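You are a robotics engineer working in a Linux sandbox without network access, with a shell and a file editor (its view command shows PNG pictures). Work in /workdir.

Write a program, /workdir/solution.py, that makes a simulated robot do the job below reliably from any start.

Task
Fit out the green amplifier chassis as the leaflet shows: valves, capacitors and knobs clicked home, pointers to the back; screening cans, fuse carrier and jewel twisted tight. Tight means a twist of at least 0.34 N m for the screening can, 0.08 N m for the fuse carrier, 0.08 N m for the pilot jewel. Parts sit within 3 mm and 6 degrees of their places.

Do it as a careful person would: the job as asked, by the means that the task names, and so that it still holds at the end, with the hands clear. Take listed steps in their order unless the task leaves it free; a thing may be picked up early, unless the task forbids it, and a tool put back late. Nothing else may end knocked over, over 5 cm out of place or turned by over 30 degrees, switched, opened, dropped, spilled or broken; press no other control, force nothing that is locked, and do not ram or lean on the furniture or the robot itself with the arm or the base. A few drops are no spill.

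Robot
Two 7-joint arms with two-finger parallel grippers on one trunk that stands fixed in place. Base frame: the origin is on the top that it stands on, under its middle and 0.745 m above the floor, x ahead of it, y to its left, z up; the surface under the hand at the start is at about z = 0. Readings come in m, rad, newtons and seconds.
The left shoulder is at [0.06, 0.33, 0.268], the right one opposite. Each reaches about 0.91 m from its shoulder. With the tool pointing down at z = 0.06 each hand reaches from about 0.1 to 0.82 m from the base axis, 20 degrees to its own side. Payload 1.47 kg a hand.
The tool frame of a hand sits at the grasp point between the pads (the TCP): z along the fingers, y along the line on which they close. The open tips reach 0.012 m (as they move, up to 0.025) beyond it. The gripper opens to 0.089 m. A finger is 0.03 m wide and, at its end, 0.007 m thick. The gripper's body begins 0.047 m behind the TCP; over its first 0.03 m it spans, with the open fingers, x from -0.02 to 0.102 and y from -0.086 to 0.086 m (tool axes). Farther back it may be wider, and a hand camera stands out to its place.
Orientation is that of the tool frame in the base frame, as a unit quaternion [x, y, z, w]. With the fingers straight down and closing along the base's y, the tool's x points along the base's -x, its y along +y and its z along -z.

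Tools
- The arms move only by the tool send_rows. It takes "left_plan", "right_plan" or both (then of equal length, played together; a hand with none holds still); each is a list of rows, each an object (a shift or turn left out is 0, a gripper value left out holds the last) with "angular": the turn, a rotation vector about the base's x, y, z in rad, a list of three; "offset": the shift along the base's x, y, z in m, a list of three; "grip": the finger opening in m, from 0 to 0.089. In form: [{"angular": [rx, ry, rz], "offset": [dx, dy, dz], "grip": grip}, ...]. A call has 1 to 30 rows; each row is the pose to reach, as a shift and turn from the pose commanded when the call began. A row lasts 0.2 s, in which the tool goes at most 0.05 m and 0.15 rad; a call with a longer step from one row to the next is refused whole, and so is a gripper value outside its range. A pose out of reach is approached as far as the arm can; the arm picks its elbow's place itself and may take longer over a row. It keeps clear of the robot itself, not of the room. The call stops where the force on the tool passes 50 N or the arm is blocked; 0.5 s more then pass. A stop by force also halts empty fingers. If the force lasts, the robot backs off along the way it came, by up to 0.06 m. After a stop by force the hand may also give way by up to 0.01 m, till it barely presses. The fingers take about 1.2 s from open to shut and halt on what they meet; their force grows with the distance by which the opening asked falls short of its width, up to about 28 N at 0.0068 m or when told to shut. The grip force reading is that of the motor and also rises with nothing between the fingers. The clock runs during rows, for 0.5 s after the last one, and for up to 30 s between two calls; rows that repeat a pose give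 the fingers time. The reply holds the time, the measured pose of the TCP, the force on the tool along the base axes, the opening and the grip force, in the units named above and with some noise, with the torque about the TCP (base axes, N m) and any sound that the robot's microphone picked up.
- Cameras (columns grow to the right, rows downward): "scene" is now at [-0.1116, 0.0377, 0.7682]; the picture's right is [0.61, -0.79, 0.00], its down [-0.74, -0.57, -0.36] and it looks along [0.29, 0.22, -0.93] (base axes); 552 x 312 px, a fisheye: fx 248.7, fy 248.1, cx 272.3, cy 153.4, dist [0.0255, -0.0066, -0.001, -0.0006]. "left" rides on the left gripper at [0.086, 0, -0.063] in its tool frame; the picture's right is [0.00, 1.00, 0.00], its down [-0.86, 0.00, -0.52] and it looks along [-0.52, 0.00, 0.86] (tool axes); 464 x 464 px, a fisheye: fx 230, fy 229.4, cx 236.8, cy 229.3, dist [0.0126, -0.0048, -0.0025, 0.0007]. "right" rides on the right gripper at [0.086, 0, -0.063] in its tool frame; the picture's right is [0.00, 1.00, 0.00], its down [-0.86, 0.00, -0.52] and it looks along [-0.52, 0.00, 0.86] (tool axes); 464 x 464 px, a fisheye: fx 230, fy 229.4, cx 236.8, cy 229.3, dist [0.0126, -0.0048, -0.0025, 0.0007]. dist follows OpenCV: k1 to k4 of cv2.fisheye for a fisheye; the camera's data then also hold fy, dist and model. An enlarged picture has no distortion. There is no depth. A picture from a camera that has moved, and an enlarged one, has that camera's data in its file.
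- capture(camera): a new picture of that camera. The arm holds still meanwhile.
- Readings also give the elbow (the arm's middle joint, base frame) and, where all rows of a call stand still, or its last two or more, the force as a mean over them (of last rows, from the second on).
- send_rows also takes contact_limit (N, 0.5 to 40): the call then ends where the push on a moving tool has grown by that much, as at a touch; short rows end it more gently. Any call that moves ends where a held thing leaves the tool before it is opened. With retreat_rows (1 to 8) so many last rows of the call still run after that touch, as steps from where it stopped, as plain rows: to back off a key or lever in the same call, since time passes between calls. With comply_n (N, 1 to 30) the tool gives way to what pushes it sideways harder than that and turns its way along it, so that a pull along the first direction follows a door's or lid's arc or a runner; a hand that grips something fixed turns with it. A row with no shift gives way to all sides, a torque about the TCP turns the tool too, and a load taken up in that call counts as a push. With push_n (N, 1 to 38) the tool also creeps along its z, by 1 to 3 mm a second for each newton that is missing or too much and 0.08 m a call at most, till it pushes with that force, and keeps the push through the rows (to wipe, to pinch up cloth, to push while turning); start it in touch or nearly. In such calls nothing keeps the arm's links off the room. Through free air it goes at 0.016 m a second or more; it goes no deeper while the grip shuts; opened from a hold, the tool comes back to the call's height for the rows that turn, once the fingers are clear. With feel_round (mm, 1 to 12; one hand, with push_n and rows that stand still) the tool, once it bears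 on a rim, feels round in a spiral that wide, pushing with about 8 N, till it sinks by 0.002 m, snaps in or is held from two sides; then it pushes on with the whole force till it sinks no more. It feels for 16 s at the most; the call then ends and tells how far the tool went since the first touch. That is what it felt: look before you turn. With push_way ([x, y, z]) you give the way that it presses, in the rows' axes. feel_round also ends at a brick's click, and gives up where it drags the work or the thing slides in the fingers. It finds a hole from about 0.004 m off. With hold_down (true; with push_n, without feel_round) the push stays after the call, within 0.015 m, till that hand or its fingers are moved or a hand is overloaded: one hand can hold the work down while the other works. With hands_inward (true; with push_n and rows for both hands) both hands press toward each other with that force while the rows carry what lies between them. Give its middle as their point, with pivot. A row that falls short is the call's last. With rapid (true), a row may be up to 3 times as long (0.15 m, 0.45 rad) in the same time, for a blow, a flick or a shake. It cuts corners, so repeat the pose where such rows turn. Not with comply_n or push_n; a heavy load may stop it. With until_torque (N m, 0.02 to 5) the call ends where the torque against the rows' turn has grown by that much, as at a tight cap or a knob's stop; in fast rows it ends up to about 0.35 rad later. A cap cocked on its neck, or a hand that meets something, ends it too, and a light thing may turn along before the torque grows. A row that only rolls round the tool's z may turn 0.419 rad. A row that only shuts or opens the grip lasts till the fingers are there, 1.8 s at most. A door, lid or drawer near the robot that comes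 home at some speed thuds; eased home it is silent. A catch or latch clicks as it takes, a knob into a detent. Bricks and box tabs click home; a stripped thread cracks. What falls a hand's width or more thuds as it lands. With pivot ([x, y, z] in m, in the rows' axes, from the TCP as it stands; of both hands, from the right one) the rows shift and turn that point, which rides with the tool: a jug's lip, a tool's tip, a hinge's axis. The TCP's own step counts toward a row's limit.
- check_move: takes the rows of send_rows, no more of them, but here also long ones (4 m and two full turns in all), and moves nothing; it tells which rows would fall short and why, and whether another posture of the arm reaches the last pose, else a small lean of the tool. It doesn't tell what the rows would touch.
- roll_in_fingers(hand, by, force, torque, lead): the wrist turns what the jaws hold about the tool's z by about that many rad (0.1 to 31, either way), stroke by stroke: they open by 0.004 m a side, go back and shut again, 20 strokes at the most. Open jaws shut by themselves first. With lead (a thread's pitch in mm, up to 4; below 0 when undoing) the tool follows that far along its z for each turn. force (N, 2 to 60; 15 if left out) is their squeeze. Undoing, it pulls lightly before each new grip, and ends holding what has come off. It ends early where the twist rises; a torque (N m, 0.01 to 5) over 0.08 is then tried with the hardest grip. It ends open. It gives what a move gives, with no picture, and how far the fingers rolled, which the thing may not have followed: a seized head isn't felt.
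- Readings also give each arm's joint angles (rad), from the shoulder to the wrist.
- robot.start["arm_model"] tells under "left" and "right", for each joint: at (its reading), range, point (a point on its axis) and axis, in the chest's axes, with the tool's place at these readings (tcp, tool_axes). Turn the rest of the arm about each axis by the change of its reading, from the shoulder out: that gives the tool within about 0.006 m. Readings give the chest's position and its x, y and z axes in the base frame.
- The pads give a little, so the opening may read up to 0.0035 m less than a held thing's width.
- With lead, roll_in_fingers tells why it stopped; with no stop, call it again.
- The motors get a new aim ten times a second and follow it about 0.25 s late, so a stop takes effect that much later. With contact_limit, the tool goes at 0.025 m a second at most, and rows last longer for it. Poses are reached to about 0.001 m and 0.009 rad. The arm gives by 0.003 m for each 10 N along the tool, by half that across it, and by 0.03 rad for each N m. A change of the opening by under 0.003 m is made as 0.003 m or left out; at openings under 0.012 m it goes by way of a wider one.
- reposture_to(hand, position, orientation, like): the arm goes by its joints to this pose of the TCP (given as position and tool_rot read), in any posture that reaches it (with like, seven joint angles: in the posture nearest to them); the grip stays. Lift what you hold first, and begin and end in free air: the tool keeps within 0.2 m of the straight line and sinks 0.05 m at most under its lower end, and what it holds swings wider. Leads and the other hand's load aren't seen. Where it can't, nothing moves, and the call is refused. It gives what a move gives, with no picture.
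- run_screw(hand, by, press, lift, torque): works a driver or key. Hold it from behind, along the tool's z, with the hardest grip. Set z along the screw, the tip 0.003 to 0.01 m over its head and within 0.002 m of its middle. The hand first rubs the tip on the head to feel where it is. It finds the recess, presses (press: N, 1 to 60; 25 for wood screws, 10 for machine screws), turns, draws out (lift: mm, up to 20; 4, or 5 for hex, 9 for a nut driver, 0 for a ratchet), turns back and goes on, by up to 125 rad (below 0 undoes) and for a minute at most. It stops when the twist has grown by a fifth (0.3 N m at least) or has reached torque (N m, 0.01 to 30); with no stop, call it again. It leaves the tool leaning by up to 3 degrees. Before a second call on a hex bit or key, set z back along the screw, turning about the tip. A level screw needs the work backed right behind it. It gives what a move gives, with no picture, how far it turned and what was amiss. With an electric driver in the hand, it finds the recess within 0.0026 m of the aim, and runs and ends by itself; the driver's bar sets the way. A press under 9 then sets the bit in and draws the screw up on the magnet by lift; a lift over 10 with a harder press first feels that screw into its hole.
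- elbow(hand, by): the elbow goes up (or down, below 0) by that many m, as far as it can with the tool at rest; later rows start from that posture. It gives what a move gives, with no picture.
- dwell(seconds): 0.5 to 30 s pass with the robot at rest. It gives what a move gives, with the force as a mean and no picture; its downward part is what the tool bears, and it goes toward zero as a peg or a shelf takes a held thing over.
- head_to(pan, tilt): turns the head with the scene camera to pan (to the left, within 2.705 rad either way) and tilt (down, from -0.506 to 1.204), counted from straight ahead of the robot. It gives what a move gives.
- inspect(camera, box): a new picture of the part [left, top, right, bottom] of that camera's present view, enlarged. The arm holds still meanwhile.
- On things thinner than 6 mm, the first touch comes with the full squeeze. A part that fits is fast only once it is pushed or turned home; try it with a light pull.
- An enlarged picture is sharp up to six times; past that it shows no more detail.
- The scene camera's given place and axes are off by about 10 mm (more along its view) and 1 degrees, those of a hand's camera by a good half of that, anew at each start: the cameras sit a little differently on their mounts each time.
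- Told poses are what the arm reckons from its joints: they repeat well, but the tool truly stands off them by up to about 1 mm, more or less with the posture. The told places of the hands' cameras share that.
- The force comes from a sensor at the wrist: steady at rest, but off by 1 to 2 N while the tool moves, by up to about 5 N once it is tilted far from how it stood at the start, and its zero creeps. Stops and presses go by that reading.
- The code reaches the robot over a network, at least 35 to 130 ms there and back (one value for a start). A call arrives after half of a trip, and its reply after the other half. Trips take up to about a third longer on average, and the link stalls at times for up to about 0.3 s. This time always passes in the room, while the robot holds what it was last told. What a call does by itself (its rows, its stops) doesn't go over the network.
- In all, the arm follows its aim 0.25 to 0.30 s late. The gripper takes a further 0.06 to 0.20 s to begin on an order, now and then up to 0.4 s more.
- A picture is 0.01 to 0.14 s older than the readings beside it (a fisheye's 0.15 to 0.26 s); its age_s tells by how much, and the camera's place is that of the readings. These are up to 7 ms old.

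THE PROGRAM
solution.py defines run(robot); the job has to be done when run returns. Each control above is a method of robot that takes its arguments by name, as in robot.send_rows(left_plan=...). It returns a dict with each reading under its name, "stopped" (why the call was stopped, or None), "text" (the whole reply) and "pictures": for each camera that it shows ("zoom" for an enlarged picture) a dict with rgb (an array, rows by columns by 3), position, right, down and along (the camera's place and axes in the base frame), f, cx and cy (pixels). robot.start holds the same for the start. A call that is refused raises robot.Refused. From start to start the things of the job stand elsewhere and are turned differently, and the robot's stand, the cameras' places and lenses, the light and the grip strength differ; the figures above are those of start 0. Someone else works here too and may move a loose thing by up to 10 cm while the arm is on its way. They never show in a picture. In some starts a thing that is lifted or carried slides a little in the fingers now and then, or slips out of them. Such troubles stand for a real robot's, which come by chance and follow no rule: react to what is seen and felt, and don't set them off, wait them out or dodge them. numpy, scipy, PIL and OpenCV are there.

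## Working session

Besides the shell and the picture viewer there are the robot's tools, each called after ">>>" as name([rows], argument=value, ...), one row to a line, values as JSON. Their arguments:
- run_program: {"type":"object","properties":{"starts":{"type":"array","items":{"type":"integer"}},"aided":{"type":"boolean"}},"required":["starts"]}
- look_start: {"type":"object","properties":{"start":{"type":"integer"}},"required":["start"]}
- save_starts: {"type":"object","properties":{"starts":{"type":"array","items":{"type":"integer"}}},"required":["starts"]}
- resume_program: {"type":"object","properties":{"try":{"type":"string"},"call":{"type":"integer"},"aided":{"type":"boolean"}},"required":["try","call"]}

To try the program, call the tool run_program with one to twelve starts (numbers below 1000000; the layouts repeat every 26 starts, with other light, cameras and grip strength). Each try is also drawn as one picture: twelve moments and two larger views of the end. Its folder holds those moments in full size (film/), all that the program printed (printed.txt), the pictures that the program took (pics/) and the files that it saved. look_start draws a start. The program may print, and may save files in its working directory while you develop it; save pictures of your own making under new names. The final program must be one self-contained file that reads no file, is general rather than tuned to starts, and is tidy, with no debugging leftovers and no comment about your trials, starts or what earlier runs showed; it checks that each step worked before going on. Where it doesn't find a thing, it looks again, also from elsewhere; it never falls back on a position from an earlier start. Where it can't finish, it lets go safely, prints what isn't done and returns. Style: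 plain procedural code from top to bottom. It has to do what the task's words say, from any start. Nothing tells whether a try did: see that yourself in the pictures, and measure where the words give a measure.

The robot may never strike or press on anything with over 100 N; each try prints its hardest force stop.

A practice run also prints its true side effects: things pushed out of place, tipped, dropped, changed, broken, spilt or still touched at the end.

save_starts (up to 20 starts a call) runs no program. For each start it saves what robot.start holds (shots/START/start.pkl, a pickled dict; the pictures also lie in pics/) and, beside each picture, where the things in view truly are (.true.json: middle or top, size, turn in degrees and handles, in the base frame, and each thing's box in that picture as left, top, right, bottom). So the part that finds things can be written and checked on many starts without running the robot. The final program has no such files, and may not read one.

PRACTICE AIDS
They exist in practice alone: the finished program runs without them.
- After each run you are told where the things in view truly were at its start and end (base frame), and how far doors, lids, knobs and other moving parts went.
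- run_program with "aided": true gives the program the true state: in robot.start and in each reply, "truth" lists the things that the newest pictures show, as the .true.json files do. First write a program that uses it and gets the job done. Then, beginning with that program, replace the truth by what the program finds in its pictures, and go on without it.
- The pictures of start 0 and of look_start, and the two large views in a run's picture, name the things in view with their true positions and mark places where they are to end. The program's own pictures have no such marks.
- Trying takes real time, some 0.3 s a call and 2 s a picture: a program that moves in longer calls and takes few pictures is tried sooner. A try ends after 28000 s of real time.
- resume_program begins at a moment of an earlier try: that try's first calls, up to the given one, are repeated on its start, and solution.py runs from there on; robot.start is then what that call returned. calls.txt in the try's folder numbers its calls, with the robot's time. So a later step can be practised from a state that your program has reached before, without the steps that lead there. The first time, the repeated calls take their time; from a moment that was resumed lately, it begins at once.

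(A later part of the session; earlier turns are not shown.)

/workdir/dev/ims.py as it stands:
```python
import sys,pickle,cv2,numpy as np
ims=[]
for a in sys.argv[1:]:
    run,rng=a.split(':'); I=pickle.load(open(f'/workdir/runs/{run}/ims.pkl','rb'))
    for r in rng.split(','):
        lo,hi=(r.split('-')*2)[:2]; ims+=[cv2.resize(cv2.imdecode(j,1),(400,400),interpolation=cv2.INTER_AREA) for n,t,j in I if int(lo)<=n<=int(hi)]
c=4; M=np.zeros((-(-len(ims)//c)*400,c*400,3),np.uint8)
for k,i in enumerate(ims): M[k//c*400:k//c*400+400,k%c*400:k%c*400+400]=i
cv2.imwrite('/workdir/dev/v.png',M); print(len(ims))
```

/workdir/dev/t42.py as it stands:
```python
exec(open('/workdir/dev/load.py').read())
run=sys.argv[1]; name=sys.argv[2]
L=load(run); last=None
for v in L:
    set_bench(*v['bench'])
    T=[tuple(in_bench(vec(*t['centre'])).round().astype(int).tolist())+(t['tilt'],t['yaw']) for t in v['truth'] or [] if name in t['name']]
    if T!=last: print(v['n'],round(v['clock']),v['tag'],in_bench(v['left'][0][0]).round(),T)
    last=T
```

View /workdir/dev/v.png

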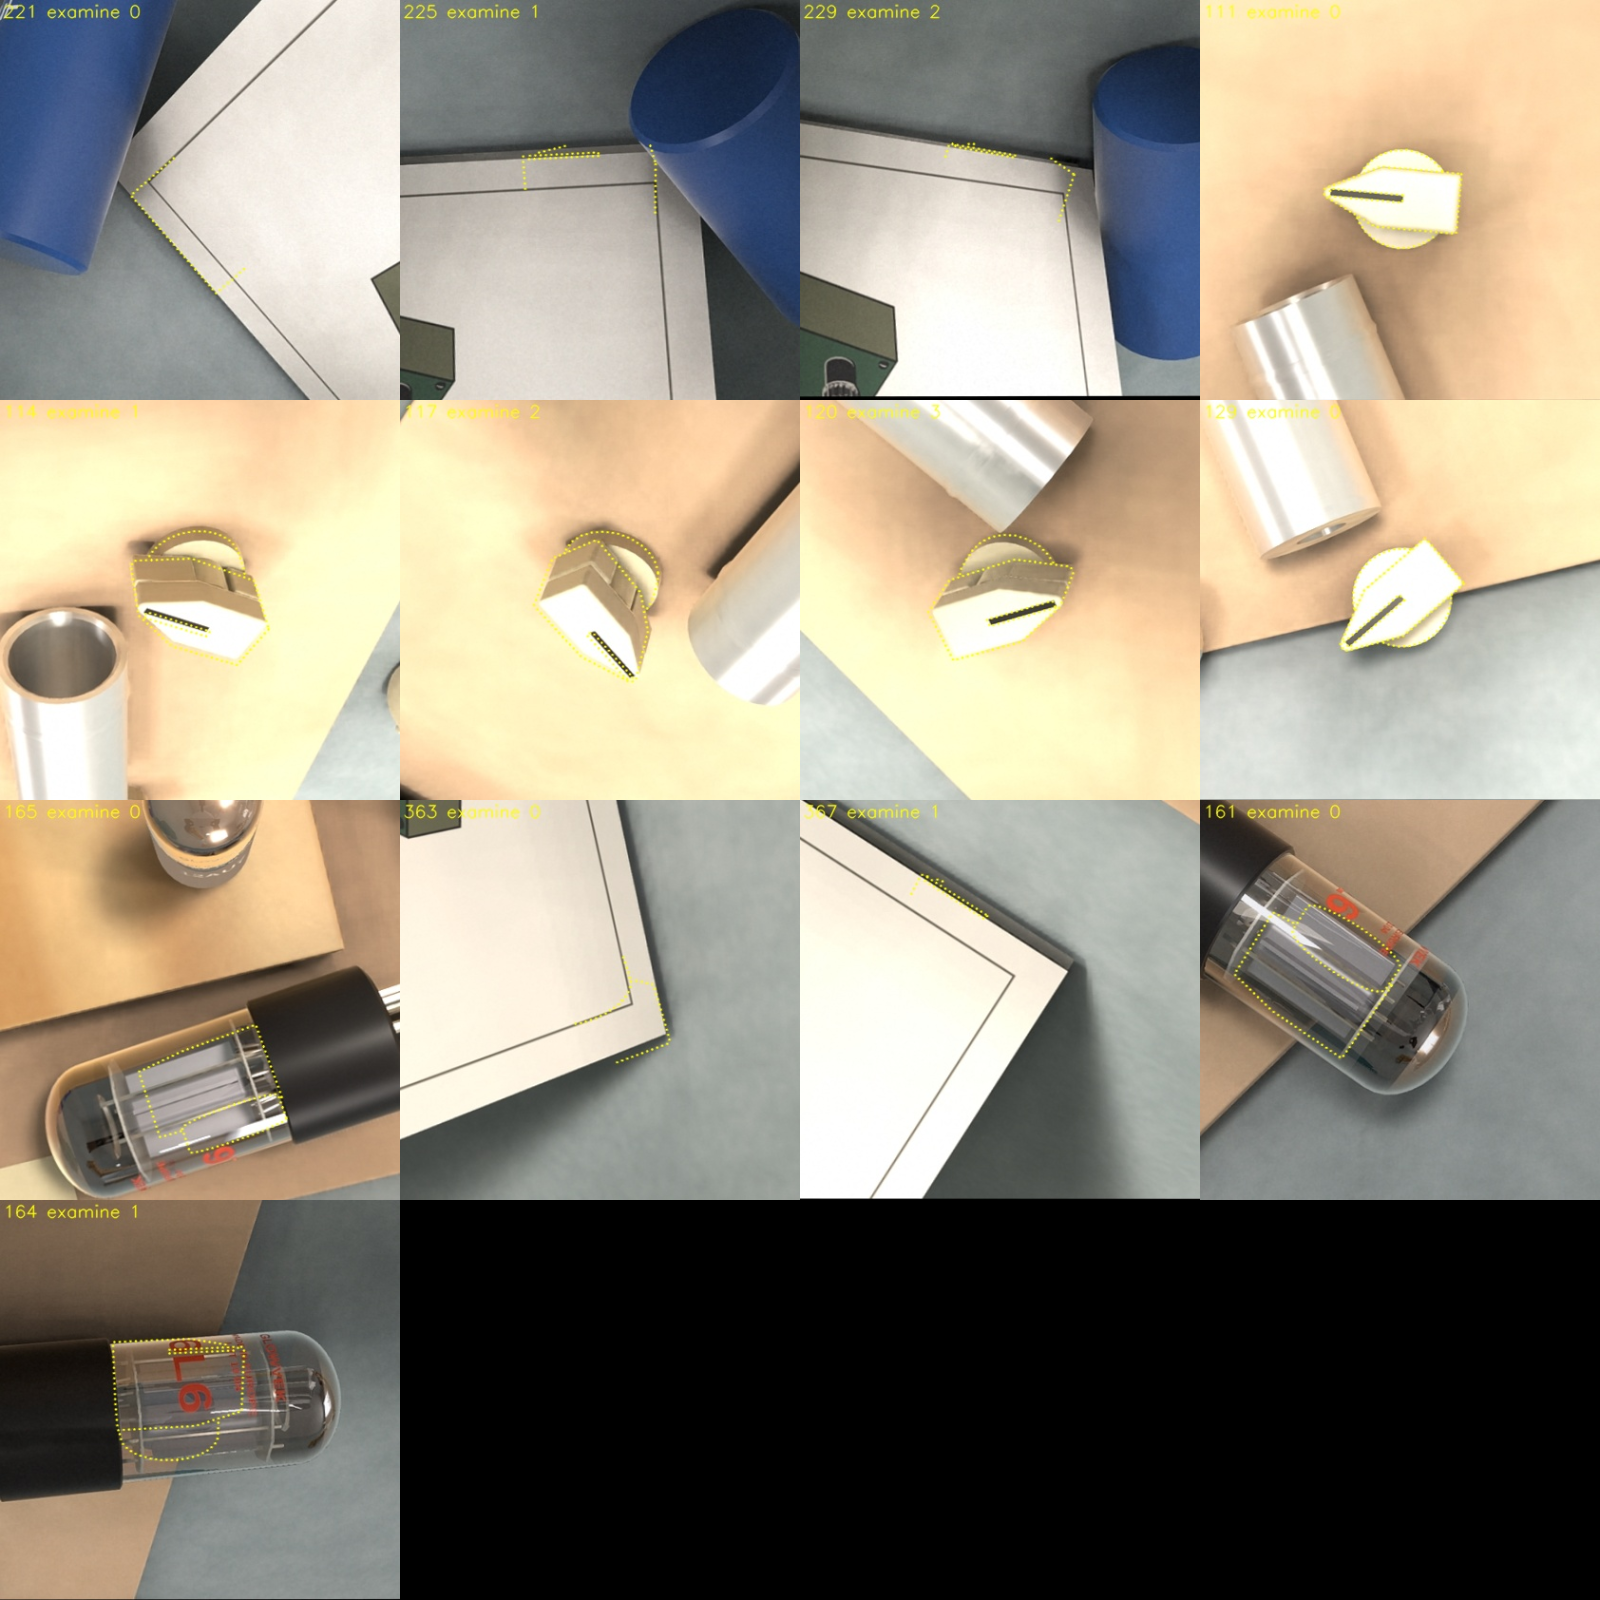

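```bash
cd /workdir; cat dev/src/h_vision.py; cat dev/src/z_dev.py
```

```text
# ---------------------------------------------------------------- seeing the parts

# The looks of a pixel are its brightness, its red and its blue against its green, and its contrast
# with its neighbours, all as logarithms after balancing the picture. Each entry is mean and spread.
GROUNDS = {
    'table': ((4.80, -0.03, -0.04, -3.8), (0.20, 0.020, 0.025, 0.45)),
    'board': ((4.86, 0.19, -0.24, -3.8), (0.20, 0.022, 0.045, 0.50)),
    'rack': ((5.03, 0.23, -0.46, -3.6), (0.22, 0.040, 0.085, 0.55)),
    'label': ((5.05, 0.07, -0.22, -3.2), (0.25, 0.035, 0.050, 1.00)),
    'block': ((5.05, 0.23, -0.40, -3.6), (0.22, 0.040, 0.085, 0.55)),
    'chassis': ((4.30, -0.20, -0.18, -3.5), (0.25, 0.070, 0.070, 0.60)),
}
MATERIALS = {
    'cream': ((5.02, 0.07, -0.19, -2.5), (0.30, 0.040, 0.055, 0.9)),
    'line': ((4.30, 0.07, -0.12, -0.7), (0.40, 0.040, 0.050, 0.5)),
    'black': ((3.62, 0.05, -0.04, -2.2), (0.33, 0.045, 0.045, 1.0)),
    'metal': ((5.02, 0.02, -0.06, -2.6), (0.27, 0.035, 0.040, 0.8)),
    'shaded': ((3.75, 0.24, -0.40, -2.2), (0.33, 0.055, 0.090, 0.9)),
    'disc': ((5.00, 0.10, -0.11, -2.8), (0.30, 0.080, 0.085, 1.0)),
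    'glass': ((4.72, 0.09, -0.15, -1.9), (0.28, 0.085, 0.115, 0.6)),
    'pins': ((4.50, 0.05, -0.12, -1.2), (0.60, 0.060, 0.075, 0.6)),
    'red': ((4.23, 1.25, -0.11, -1.9), (0.25, 0.250, 0.080, 1.0)),
    'brown': ((4.20, 0.64, -0.43, -3.0), (0.25, 0.120, 0.120, 0.9)),
    'blue': ((4.35, -0.33, 0.42, -3.2), (0.22, 0.110, 0.100, 0.8)),
}
ANYTHING = ((4.6, 0.05, -0.1, -2.6), (0.7, 0.22, 0.22, 1.2))


def pierce(eye, rays, solid):
    """How far each ray runs until it enters the solid; infinite where it misses it."""
    middle, axes, half = solid
    start, along = (eye - middle) @ axes, rays @ axes + 1e-12
    ends = (-half[[0, -2, -1]] - start) / along, (half[[0, -2, -1]] - start) / along
    near, far = np.minimum(*ends).max(-1), np.maximum(*ends).min(-1)
    if len(half) == 2:
        a, b = (along[..., :2] ** 2).sum(-1), along[..., :2] @ start[:2]
        root = np.sqrt((b * b - a * (start[:2] @ start[:2] - half[0] ** 2)).clip(0))
        near, far = np.maximum(near, (-b - root) / a), np.minimum(far, (root - b) / a)
    return np.where((near < far) & (near > 0), near, np.inf)


def rays_of(view, pixels):
    flat = (pixels - vec(view['cx'], view['cy'])) / view['f']
    return unit(np.concatenate([flat, np.ones(flat.shape[:-1] + (1,))], -1) @ view['axes'].T)


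def gripper_solids(hand):
    """The fingers and the palm, as far as the hand's own camera sees them."""
    (position, axes), half = pose_of(hand), gap_of(hand) / 2
    tip = fingertip(2 * half)
    boxes = [((0, 0, -0.085), (0.03, 0.09, 0.04))]
    for s in (1, -1):
        boxes += [((0, s * (half + 0.008), tip - 0.025), (0.0155, 0.008, 0.0255)),
                  ((0, s * (half + 0.03), -0.04), (0.018, 0.028, 0.03))]
    return [(position + axes @ middle, axes, vec(*size)) for middle, size in boxes]


def fit_of(looks, model, doubt):
    """The logarithm of how well the looks suit a model, with room for outliers and for overexposure."""
    mean, spread = np.float32(model)
    spread, ones = spread + doubt, np.ones(4, np.float32)
    return -5 * np.log1p(((looks - mean) / spread) ** 2 @ ones / 6) - np.log(spread) @ ones


def blur(image, sigma):
    return cv2.GaussianBlur(np.float32(image), (0, 0), sigma)


def grounds_in(view, gripper):
    """A coarse map of the view: the distance to the fixed thing in each pixel, and which ground it is."""
    rays = rays_of(view, np.dstack(np.meshgrid(*[(np.arange(100) + 0.5) * len(view['rgb']) / 100 - 0.5] * 2)))
    depth, ground = -view['eye'][2] / rays[..., 2].clip(None, -0.01), np.zeros((100, 100), int)
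    others = [solid for part in PARTS if part.get('fitted') for solid in part_solids(part)]
    for name, solid in [*BENCH['solids'].items(), *enumerate(others + gripper)]:
        run = pierce(view['eye'], rays, solid)
        ground[run < depth] = list(GROUNDS).index(name) if name in GROUNDS else -1
        depth = np.minimum(depth, run)
    x, y, _ = in_bench(view['eye'] + depth[..., None] * rays).transpose(2, 0, 1)
    return depth, np.where((y > -370) & (np.abs(x) < 700), ground, -1)


def balance(looks, ground, step):
    """The smooth offset by which light and camera shift the looks of the known grounds."""
    off = (cv2.resize(looks, (100, 100), interpolation=cv2.INTER_AREA) - np.float32(list(GROUNDS.values()))[ground, 0])
    weight = (ground >= 0) / (1 + np.exp(3 * off[..., 3]))
    if weight.sum() < 20:
        return 0
    local = whole = np.median(off[weight > 0.5 * weight.max()], 0)
    for _ in range(3):
        trust = weight / (1 + (((off - local) / (0.3, 0.03, 0.04, 0.6)) ** 2).sum(-1)) ** 2
        sigma = 0.018 / step / len(looks) * 100
        local = (blur(off * trust[..., None], sigma) + 0.004 * whole) / (blur(trust, sigma)[..., None] + 0.004)
    return cv2.resize(np.float32(local * (1, 1, 1, 0)), looks.shape[:2])


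def study(picture, point, half, step):
    """The picture redrawn to face the point at step metres a pixel, with each material's evidence."""
    count, reach = int(half / step), np.linalg.norm(point - picture['eye'])
    view = dict(eye=picture['eye'], axes=frame(point - picture['eye'], picture['axes'][:, 0]), f=reach / step,
                cx=count, cy=count, step=step)
    source = project(picture, grid(point, view['axes'], count * step, step))
    view['rgb'], size = sample(picture['rgb'], source), (2 * count + 1,) * 2
    inside = ((source > 3) & (source < len(picture['rgb']) - 4)).all(-1)
    depth, ground = grounds_in(view, picture['gripper'])
    ground[cv2.resize(np.float32(inside), (100, 100), interpolation=cv2.INTER_AREA) < 0.99] = -1
    logs = np.log(blur(view['rgb'], 0.8) + 8)
    down, right = np.gradient(blur(logs, 0.0003 / step) * np.float32(MM / step), axis=(0, 1))
    slope = np.sqrt((right ** 2 + down ** 2).mean(-1))
    looks = np.dstack([logs.mean(-1), logs[..., 0] - logs[..., 1], logs[..., 2] - logs[..., 1],
                       np.log(blur(slope, 0.0007 / step) + 0.01)])
    looks -= balance(looks, ground, step)
    blown = np.float32(view['rgb'].max(-1, keepdims=True) >= 250)
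    ground = cv2.resize(ground, size, interpolation=cv2.INTER_NEAREST)
    plain = fit_of(looks, ANYTHING, 0) - 2.5 * (ground >= 0)
    for k, model in enumerate(GROUNDS.values()):
        near = cv2.dilate(np.uint8(ground == k), np.ones((int(0.008 / step),) * 2)) > 0
        plain[near] = np.maximum(plain[near], fit_of(looks[near], model, blown[near] * np.float32([0, 0.04, 0.02, 0])))
    most = np.where(ground < 0, 0.5, 3) * inside
    doubt = blown * np.float32([0.15, 0.07, 0.08, 0.5])
    evidence = {name: np.float32((fit_of(looks, model, doubt) - plain).clip(-3 * inside, most))
                for name, model in MATERIALS.items()}
    evidence['foot'] = np.max([evidence[name] for name in ('black', 'shaded', 'brown')], 0)
    evidence['mirror'], evidence[None] = 0.5 * evidence['metal'].clip(0), np.zeros(size, np.float32)
    noise = np.percentile(slope[inside], 25).clip(0.008, 0.04) if inside.any() else 0.04
    edges = np.dstack([(right ** 2 - down ** 2).mean(-1), 2 * (right * down).mean(-1)])
    edges *= (inside / (slope ** 2 + (4 * noise) ** 2))[..., None]
    return dict(view, logs=logs, looks=looks, evidence=evidence, noise=noise, edges=edges, ground=ground,
                depth=cv2.resize(depth, size, interpolation=cv2.INTER_NEAREST) * inside)


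def paint(view, part, size, scale=1.0, shift=0.0):
    """An image with the number of the part's piece seen in each pixel, or -1; and the pieces' pixels."""
    pieces = [corners for _, corners in SHAPES[part['kind']]]
    level = (view['eye'] - part['at']) @ part['axes'][:, 2]
    pixels = [np.float32(project(view, part['at'] + corners @ part['axes'].T) * scale + shift) for corners in pieces]
    image = np.full((size, size), -1, np.int8)
    for k in np.argsort([-abs(np.clip(level, c[:, 2].min(), c[:, 2].max()) - level) for c in pieces]):
        cv2.fillConvexPoly(image, np.int32(np.round(cv2.convexHull(pixels[k]) * 16)), int(k), shift=4)
    return image, pixels


def on_floor(view, kind, ray, axes, floor=None):
    """The part, turned like this, where the ray through its middle lets it rest."""
    height = -corners_of(placed(kind, np.zeros(3), axes))[:, 2].min()
    if floor is None:
        floor = floor_under(view['eye'] + ray * (height + 0.006 - view['eye'][2]) / ray[2])
    return placed(kind, view['eye'] + ray * (height + floor - view['eye'][2]) / ray[2], axes)


def search(view, kind, point, reach, step, turns, most):
    """The likeliest poses, at most so many, of a part that rests within reach of the point."""
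    scale, margin = view['step'] / step, int(0.62 * height_of(kind) / step) + int(0.008 / step)
    source = project(view, point) + grid(np.zeros(2), np.eye(2), margin + int(reach / step), 1) / scale
    colours = [view['evidence'][material] for material, _ in SHAPES[kind]]
    colours = np.dstack(colours + [np.max(colours, 0).clip(0)])
    colours, edges = [sample(cv2.blur(image, (round(1 / scale),) * 2), source) for image in (colours, view['edges'])]
    maps = []
    for axes in turns:
        part = on_floor(view, kind, unit(point - view['eye']), axes)
        pieces = paint(view, part, 2 * margin + 1, scale, margin - project(view, point) * scale)[0]
        down, right = np.gradient(blur(pieces >= 0, 0.8))
        rim = np.dstack([right ** 2 - down ** 2, 2 * right * down]) / (np.hypot(right, down)[..., None] + 1e-3)
        inner = np.float32(pieces[..., None] == np.arange(colours.shape[-1]))
        inner[..., -1] = -1.0 * (blur(pieces >= 0, 0.003 / step) > 0.08) * (pieces < 0)
        maps.append(cv2.matchTemplate(colours, inner, cv2.TM_CCORR) * (step / MM) ** 2
                    + cv2.matchTemplate(edges, rim, cv2.TM_CCORR) * 20 * step / MM)
    maps, found = np.array(maps), []
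    while len(found) < most and maps.max() > 0:
        k, v, u = np.unravel_index(maps.argmax(), maps.shape)
        found.append(dict(on_floor(view, kind, rays_of(view, source[v + margin, u + margin]), turns[k]),
                          score=maps.max()))
        sides = [0, 2] if kind == 'knob' else [2]
        alike = ((turns * turns[k]).sum(1)[:, sides] > 0.6).all(1) & (np.abs(turns[:, 2, 2] - turns[k, 2, 2]) < 0.1)
        near = int(0.45 * height_of(kind) / step) + 2
        maps[alike | (reach > 0.05), max(v - near, 0):v + near + 1, max(u - near, 0):u + near + 1] = 0
    return found


def leanings(view, part):
    """The pose itself, and the ways in which a long part may lean on the board's edge near there."""
    axis, middle, poses = part['axes'][:, 2], middle_of(part), [part]
    low, high = (floor_under(middle + side * 0.6 * height_of(part['kind']) * axis) for side in (-1, 1))
    if abs(axis[2]) < 0.5 and abs(high - low) > 0.005:
        poses += [on_floor(view, part['kind'], unit(middle - view['eye']),
                           turn(np.cross(axis, UP) * lean * np.sign(high - low)) @ part['axes'], min(low, high))
                  for lean in (0.19, 0.32)]
    return poses


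def outline(view, part):
    """Points on the part's visible edges, the edges' normals, and the evidence for an edge along these."""
    image, pixels = paint(view, part, len(view['rgb']))
    materials = [material for material, _ in SHAPES[part['kind']]] + [None]
    points, normals, pieces = [], [], []
    for k, (_, corners) in enumerate(SHAPES[part['kind']]):
        loop = cv2.convexHull(pixels[k], returnPoints=False)[:, 0]
        loop = np.r_[loop, loop[0]]
        sides = np.diff(pixels[k][loop], axis=0)
        length = np.r_[0, np.linalg.norm(sides, axis=1).cumsum()]
        at = np.arange(0.5, length[-1], 0.0012 / view['step'])
        points.append(np.transpose([np.interp(at, length, values) for values in corners[loop].T]))
        normals.append(unit(sides[np.searchsorted(length, at) - 1, ::-1] * (1, -1)))
        pieces += [k] * len(at)
    points, normals = part['at'] + np.vstack(points) @ part['axes'].T, np.vstack(normals)
    on = project(view, points)
    probes = np.int32(np.round([on - 1.6 * normals, on + 1.6 * normals, on])).clip(0, len(image) - 1)
    inner, outer = image[probes[:2, :, 1], probes[:2, :, 0]]
    run = np.linalg.norm(points - view['eye'], axis=1)
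    keep = (inner == pieces) & (outer != inner) & (run < view['depth'][probes[2, :, 1], probes[2, :, 0]] + 0.004)
    points, normals, on, inner, outer = points[keep], normals[keep], on[keep], inner[keep], outer[keep]
    if len(points) < 10:
        return None
    lines = on[:, None] + normals[:, None] * ALONG[:, None] * MM / view['step']
    across = normals[:, None, ::-1] * (1, -1) * 0.0004 / view['step']
    logs = sum(sample(view['logs'], lines + k * across) for k in (-2, -1, 0, 1, 2)) / 5
    contrast = np.sqrt((np.gradient(logs, ALONG, axis=1) ** 2).mean(-1)) / view['noise']
    edge = 0.7 * contrast ** 2 / (contrast ** 2 + 3 ** 2) + 0.15 * np.log1p(contrast / 5)
    evidence = np.array([sample(view['evidence'][material], lines) for material in materials])
    lead = (evidence[inner, np.arange(len(inner))] - evidence[outer, np.arange(len(inner))]).clip(-3, 3)
    region = 0.25 * (lead.cumsum(1) - lead / 2)
    return points, normals, edge, 4 * edge + 0.6 * (region - region.max(1, keepdims=True)).clip(-5)


ALONG = np.arange(-20, 21) * 0.25           # mm across an edge


def refine(views, part, slack, windows=(2.5, 1.2, 0.6, 0.35), axes=np.eye(3)):
    """Move the part until its edges lie on those in the views. slack says how far its shift and its turn
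    (along and about these axes) may stray from the pose given."""
    both = np.kron(np.eye(2), axes)
    firm, total = both @ np.diag(1 / np.square(slack)) @ both.T, np.zeros(6)
    for window in windows:
        slopes, scores, middle = [], [], middle_of(part)
        for view in views:
            seen = outline(view, part)
            if seen is not None:
                points, normals, _, score = seen
                moved = project(view, points[:, None] + 1e-4 * np.eye(3)) - project(view, points)[:, None]
                slope = (moved * normals[:, None]).sum(-1) / 1e-4 * view['step'] / MM
                slopes.append(np.c_[slope, np.cross(points - middle, slope)])
                scores.append(score)
        if not slopes:
            break
        slope, chance, change = np.vstack(slopes), np.exp(np.vstack(scores)), np.zeros(6)
        for _ in range(8):
            weight = chance * np.exp(-0.5 * ((ALONG - (slope @ change)[:, None]) / window) ** 2)
            mass = weight.sum(1) + 1e-9
            trust = mass / (mass + 8 * window / 0.25) / (3 * (0.3 + window) ** 2)
            offset = weight @ ALONG / mass
            change = np.linalg.solve(slope.T * trust @ slope + firm, slope.T @ (trust * offset) - firm @ total)
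        total += change
        part = dict(part, **placed(part['kind'], middle + change[:3], turn(change[3:]) @ part['axes']))
    return part


def rate(views, part):
    """How well the part in this pose suits the views: its evidence in all, and per area and per edge."""
    area = colour = length = sharp = 1e-6
    for view in views:
        image, seen = paint(view, part, len(view['rgb']))[0], outline(view, part)
        if seen is not None:
            image[view['depth'] < np.linalg.norm(middle_of(part) - view['eye']) - 0.03] = -1
            for k, (material, _) in enumerate(SHAPES[part['kind']]):
                colour += view['evidence'][material][image == k].sum() * (view['step'] / MM) ** 2
            area += (image >= 0).sum() * (view['step'] / MM) ** 2
            length += len(seen[2])
            sharp += seen[2][:, np.abs(ALONG) < 0.3].max(1).clip(0, 1).sum()
    return dict(part, score=colour + 25 * (sharp - 0.45 * length), colour=colour / area, sharp=sharp / length)


def ring_in(view, middle, axis, radius):
    """How plainly a circle of this radius shows on a face near this middle, from 0 to 1."""
    step = 0.0003
    face = blur(sample(view['logs'], project(view, grid(middle, frame(axis), 0.018, step))), 1)
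    down, right = np.gradient(face * np.float32(MM / step), axis=(0, 1))
    edges = np.dstack([(right ** 2 - down ** 2).mean(-1), 2 * (right * down).mean(-1)])
    edges /= (right ** 2 + down ** 2).mean(-1, keepdims=True) + np.float32(1.5 * view['noise']) ** 2
    x, y = grid(np.zeros(2), np.eye(2), 0.014, step).transpose(2, 0, 1) + 1e-9
    band = (1 - np.abs(np.hypot(x, y) - radius) / 0.0006).clip(0)
    pattern = np.dstack([x * x - y * y, 2 * x * y]) * (band / band.sum() / (x * x + y * y))[..., None]
    return cv2.matchTemplate(edges, np.float32(pattern), cv2.TM_CCORR).max()


import pickle, time, traceback
np.set_printoptions(precision=2, suppress=True, linewidth=170)
LOG=[]; DEV={'n':0,'out':open('dbg.txt','w'),'ims':[],'cpu':time.process_time()}
KIND={'pointer knob':'knob','pilot jewel':'jewel','fuse carrier':'fuse','tall can capacitor':'capacitor','small glass valve':'small valve','screening can':'can','black-footed valve':'footed valve','brown-footed valve':'footed valve'}
def dbg(*a):
    print('%4d %6.1f'%(DEV['n'],NOW.get('clock',0)),*a,file=DEV['out'],flush=True)
_call=call
def call(name, **a):
    q0={h:joints_of(h) for h in HANDS}; DEV['n']+=1
    try: r=_call(name,**a)
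    except Exception as e:
        DEV['refused']=DEV.get('refused',0)+1; DEV['n']-=1
        if name!='reposture_to': dbg('REFUSED',name,str(e)[:200])
        raise
    if name=='reposture_to':
        h=a['hand']; err=np.abs(joints_of(h)-a['like']).max()
        if err>0.5 or r['stopped']: dbg('  SWING %s dq %.2f err %.2f'%(h,np.abs(q0[h]-a['like']).max(),err),(1000*(pose_of(h)[0]-a['position'])).round(1),r['stopped'] or '')
    elif r.get('stopped'): dbg('  STOP',name,r['stopped'][:160])
    if heard(r) and 'push_n' not in a: dbg('  HEARD',name,heard(r))
    return r
def dbg_keep(view,tag,**k):
    if view is None: return None
    v={a:b for a,b in view.items() if a!='rgb'}; v.update(k); v['tag']=tag; v['png']=cv2.imencode('.png',view['rgb'])[1]; v['truth']=NOW.get('truth'); v['clock']=NOW['clock']; v['n']=DEV['n']
    for h in HANDS: v[h]=(pose_of(h),joints_of(h),gap_of(h))
    v['bench']=(BENCH['origin'],BENCH['yaw']); v['solids']=dict(BENCH['solids']); v['parts']=[dict(p) for p in PARTS]; v['held']=dict(HELD.get('left',{}))
    v['mounts']={h:{a:b for a,b in m.items() if a!='rgb'} for h,m in MOUNTS.items()}; LOG.append(v); return view
def dbg_pictures(pictures,wides):
    for p,c in pictures: dbg_keep(p,'tile',point=c)
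    for w in wides: dbg_keep(w,'wide')
    dbg('survey',len(pictures),'tiles; leaflet','leaflet foot' in BENCH['solids'])
def dbg_err(p,axes=None):
    T=[t for t in NOW.get('truth') or [] if KIND.get(t['name'])==p['kind']]
    m=middle_of(p)+(p['axes'][:,0]*0.0023 if p['kind']=='knob' else 0)
    if not T: return ''
    t=min(T,key=lambda t:np.linalg.norm(m-t['centre'])); e=(m-t['centre'])/MM
    return 'err %s tilt %.0f/%d'%((e if axes is None else e@axes).round(1),np.degrees(np.arccos(np.clip(p['axes'][2,2],-1,1))),t['tilt'])
def dbg_fit(tag,fit,views,shift=None,was=None,axes=None):
    s='  %s %s %s sc %.0f col %.2f sh %.2f %s'%(tag,fit['kind'],in_bench(middle_of(fit)).round(),fit['score'],fit['colour'],fit['sharp'],dbg_err(fit,axes))+(' vote %.1f'%fit['vote'] if tag[0]=='e' and 'vote' in fit else '')
    if shift is not None: s+=' shift %s'%(shift/MM).round(1)
    if was is not None: s+=' | moved %s rot %s was sh %.2f %s'%(((middle_of(fit)-middle_of(was))@axes/MM).round(1),np.degrees(turn_between(was['axes'],fit['axes'])@axes).round(1),was['sharp'],dbg_err(was,axes))
    dbg(s); w=views[-1]; im=w['rgb'].copy()
    for p,c in ((was,(0,255,255)),(fit,(255,255,0))):
        o=p and outline(w,p)
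        if o:
            for u in project(w,o[0]): cv2.circle(im,tuple(np.int32(u*16).tolist()),10,c,-1,cv2.LINE_AA,4)
    cv2.putText(im,'%d %s'%(DEV['n'],tag),(3,18),0,0.6,(255,255,0),1,cv2.LINE_AA); DEV['ims'].append((DEV['n'],tag,cv2.imencode('.jpg',im[:,:,::-1])[1]))
def dbg_stock():
    dbg('STOCK',{k:sum(p['kind']==k for p in PARTS) for k in PLACES},'unsure',[p['kind'] for p in PARTS if not p['sure']],'cpu %.0f'%(time.process_time()-DEV['cpu']))
def dbg_step(kind,place):
    dbg('STEP',kind,place[:2],'ref',DEV.get('refused',0),'cpu %.0f'%(time.process_time()-DEV['cpu']))
    DEV.setdefault('states',{})[DEV['n']]=pickle.dumps((dict(BENCH),PARTS,MOUNTS,kind,place))
_run=run
def run(robot):
    try: _run(robot)
    except Exception:
        dbg(traceback.format_exc()); print(traceback.format_exc()[-400:])
    finally:
        pickle.dump(LOG,open('log.pkl','wb')); pickle.dump(DEV['ims'],open('ims.pkl','wb')); pickle.dump(DEV.get('states'),open('states.pkl','wb'))

def dbg_yaw(hand,part):
    if not NOW.get('truth'): return ''
    call('capture',camera=hand); T=[t for t in NOW.get('truth') or [] if t['name']=='screening can']
    return min(T,key=lambda t:np.linalg.norm(middle_of(part)-t['centre']))['yaw'] if T else ''
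```

```bash
cd /workdir; grep -n 'footed valve' runs/032_start53/dbg.txt | sed -E 's/ +/ /g' | cut -c1-150 | head -60; python3 dev/t42.py 032_start53 footed | cut -c1-200 | head; python3 dev/ims.py 032_start53:140-158,165-185,305-311
```

```text
16: 149 162.8 examine 0 footed valve [-113. -142. 28.] sc 9832 col 2.62 sh 0.98 err [-1.4 0.4 1.1] tilt 91/91
17: 152 167.0 examine 1 footed valve [-112. -142. 28.] sc 15818 col 2.57 sh 0.95 err [-1.5 -0.2 1.2] tilt 91/91
18: 152 167.0 not there: footed valve [-113. -142. 31.]
25: 173 194.2 examine 0 footed valve [-323. -147. 28.] sc 10205 col 2.71 sh 0.98 err [-1. 0.9 1.2] tilt 91/91
26: 176 198.3 examine 1 footed valve [-323. -146. 28.] sc 17165 col 2.56 sh 0.92 err [-0.4 0.7 1.2] tilt 91/91
27: 176 198.3 not there: footed valve [-323. -147. 29.]
30: 185 210.9 examine 0 footed valve [-334. -112. 30.] sc 3769 col 0.97 sh 0.65 err [ 31.6 -16. 2.6] tilt 92/91
31: 188 215.3 examine 1 footed valve [-327. -136. 27.] sc 10372 col 1.90 sh 0.74 err [10.1 -3.4 0.5] tilt 101/91
32: 188 215.3 not there: footed valve [-336. -109. 29.]
33: 191 219.6 examine 0 footed valve [-356. 36. 32.] sc 9921 col 2.62 sh 0.97 err [-1.5 1.8 4.2] tilt 89/91
34: 194 223.1 examine 1 footed valve [-356. 35. 28.] sc 17101 col 2.58 sh 0.89 err [-2. 2.2 -0.1] tilt 83/91
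41: 212 247.4 STOCK {'knob': 4, 'jewel': 1, 'fuse': 1, 'capacitor': 2, 'small valve': 3, 'can': 3, 'footed valve': 1} unsure [] cpu 117
43: 308 312.0 examine 0 footed valve [-333. -115. 25.] sc 2651 col 0.72 sh 0.62 err [ 28.5 -13.9 -2.1] tilt 103/91
44: 311 315.9 examine 1 footed valve [-326. -141. 25.] sc 12443 col 2.13 sh 0.74 err [ 4.7 -0.6 -2.2] tilt 83/91
45: 311 315.9 not there: footed valve [-338. -97. 28.]
46: 311 315.9 STOCK {'knob': 4, 'jewel': 1, 'fuse': 1, 'capacitor': 2, 'small valve': 3, 'can': 3, 'footed valve': 1} unsure [] cpu 142
254: 774 1175.7 examine 0 footed valve [-317. -142. 28.] sc 10075 col 2.73 sh 0.98 err [-1.4 1.6 1.2] tilt 91/91
255: 777 1179.7 examine 1 footed valve [-318. -141. 28.] sc 16919 col 2.56 sh 0.91 err [-0.7 1.4 1.2] tilt 91/91
372:1150 1751.4 STEP footed valve (-16, -8) ref 17 cpu 317
374:1155 1759.0 before footed valve [-316. -145. 28.] sc 5618 col 1.93 sh 0.99 err [-4.8 3.2 1. ] tilt 91/91 shift [-4.2 1.8 -0.2]
375:1158 1762.8 examine 0 footed valve [-317. -142. 28.] sc 10301 col 2.73 sh 0.97 err [-1.5 1.7 1.1] tilt 91/91
376:1161 1766.6 examine 1 footed valve [-318. -141. 28.] sc 17472 col 2.55 sh 0.94 err [-0.8 1.7 1.2] tilt 91/91
378:1164 1770.9 before footed valve [-316. -145. 28.] sc 5638 col 1.94 sh 0.99 err [-5.1 2.9 1. ] tilt 91/91 shift [-4.3 1.2 -0.2]
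380:1172 1786.1 in hand footed valve [-16. -8. 138.] sc 2670 col 1.03 sh 0.99 err [-1.3 0.1 -2.9] tilt 1/1 | moved [-1. 0. 1.2] rot [ 0. -0.7 0. ] was
385:1179 1799.0 STEP footed valve (-71, -8) ref 17 cpu 321
389:1359 1895.4 FAILED footed valve
390:1359 1895.4 STEP footed valve (-126, -8) ref 17 cpu 372
392:1364 1925.3 before footed valve [-356. 36. 28.] sc 8919 col 2.52 sh 0.91 err [-0.4 2.5 1. ] tilt 83/91 shift [ 0.6 -0.7 0.1]
394:1372 1940.2 in hand footed valve [-126. -9. 137.] sc 2461 col 0.05 sh 0.91 err [ 2.2 0.6 -1.6] tilt 7/8 | moved [2. 0. 1.7] rot [-0.9 6.6 0.9] was
101 64 tile [ 353. -203.  309.] [(-356, 38, 28, 91, 24.0), (-113, -141, 27, 91, 60.0), (-323, -145, 27, 91, -112.0)]
430 509 close [-184. -174.  144.] [(-356, 38, 28, 91, 24.0), (-113, -140, 27, 91, 57.0), (-323, -145, 27, 91, -112.0)]
446 535 close [ -40. -128.  144.] [(-356, 38, 28, 91, 24.0), (-118, -137, 27, 91, 52.0), (-323, -145, 27, 91, -112.0)]
478 587 close [ -45. -131.  147.] [(-356, 38, 28, 91, 24.0), (-117, -136, 27, 91, 51.0), (-323, -145, 27, 91, -112.0)]
537 691 close [ -45. -119.  146.] [(-356, 38, 28, 91, 24.0), (-117, -136, 27, 91, 50.0), (-323, -145, 27, 91, -112.0)]
548 711 close [ -45. -124.  150.] [(-356, 38, 28, 91, 24.0), (-116, -135, 27, 91, 49.0), (-323, -145, 27, 91, -112.0)]
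571 753 close [-189. -176.  148.] [(-356, 38, 28, 91, 24.0), (-115, -135, 27, 91, 47.0), (-323, -145, 27, 91, -112.0)]
583 775 close [-188. -175.  148.] [(-356, 38, 28, 91, 24.0), (-115, -135, 27, 91, 46.0), (-323, -145, 27, 91, -112.0)]
595 800 close [-188. -175.  147.] [(-356, 38, 28, 91, 24.0), (-115, -135, 27, 91, 45.0), (-323, -145, 27, 91, -112.0)]
622 855 close [ -44. -129.  148.] [(-356, 38, 28, 91, 24.0), (-113, -135, 27, 91, 39.0), (-323, -145, 27, 91, -112.0)]
15
```

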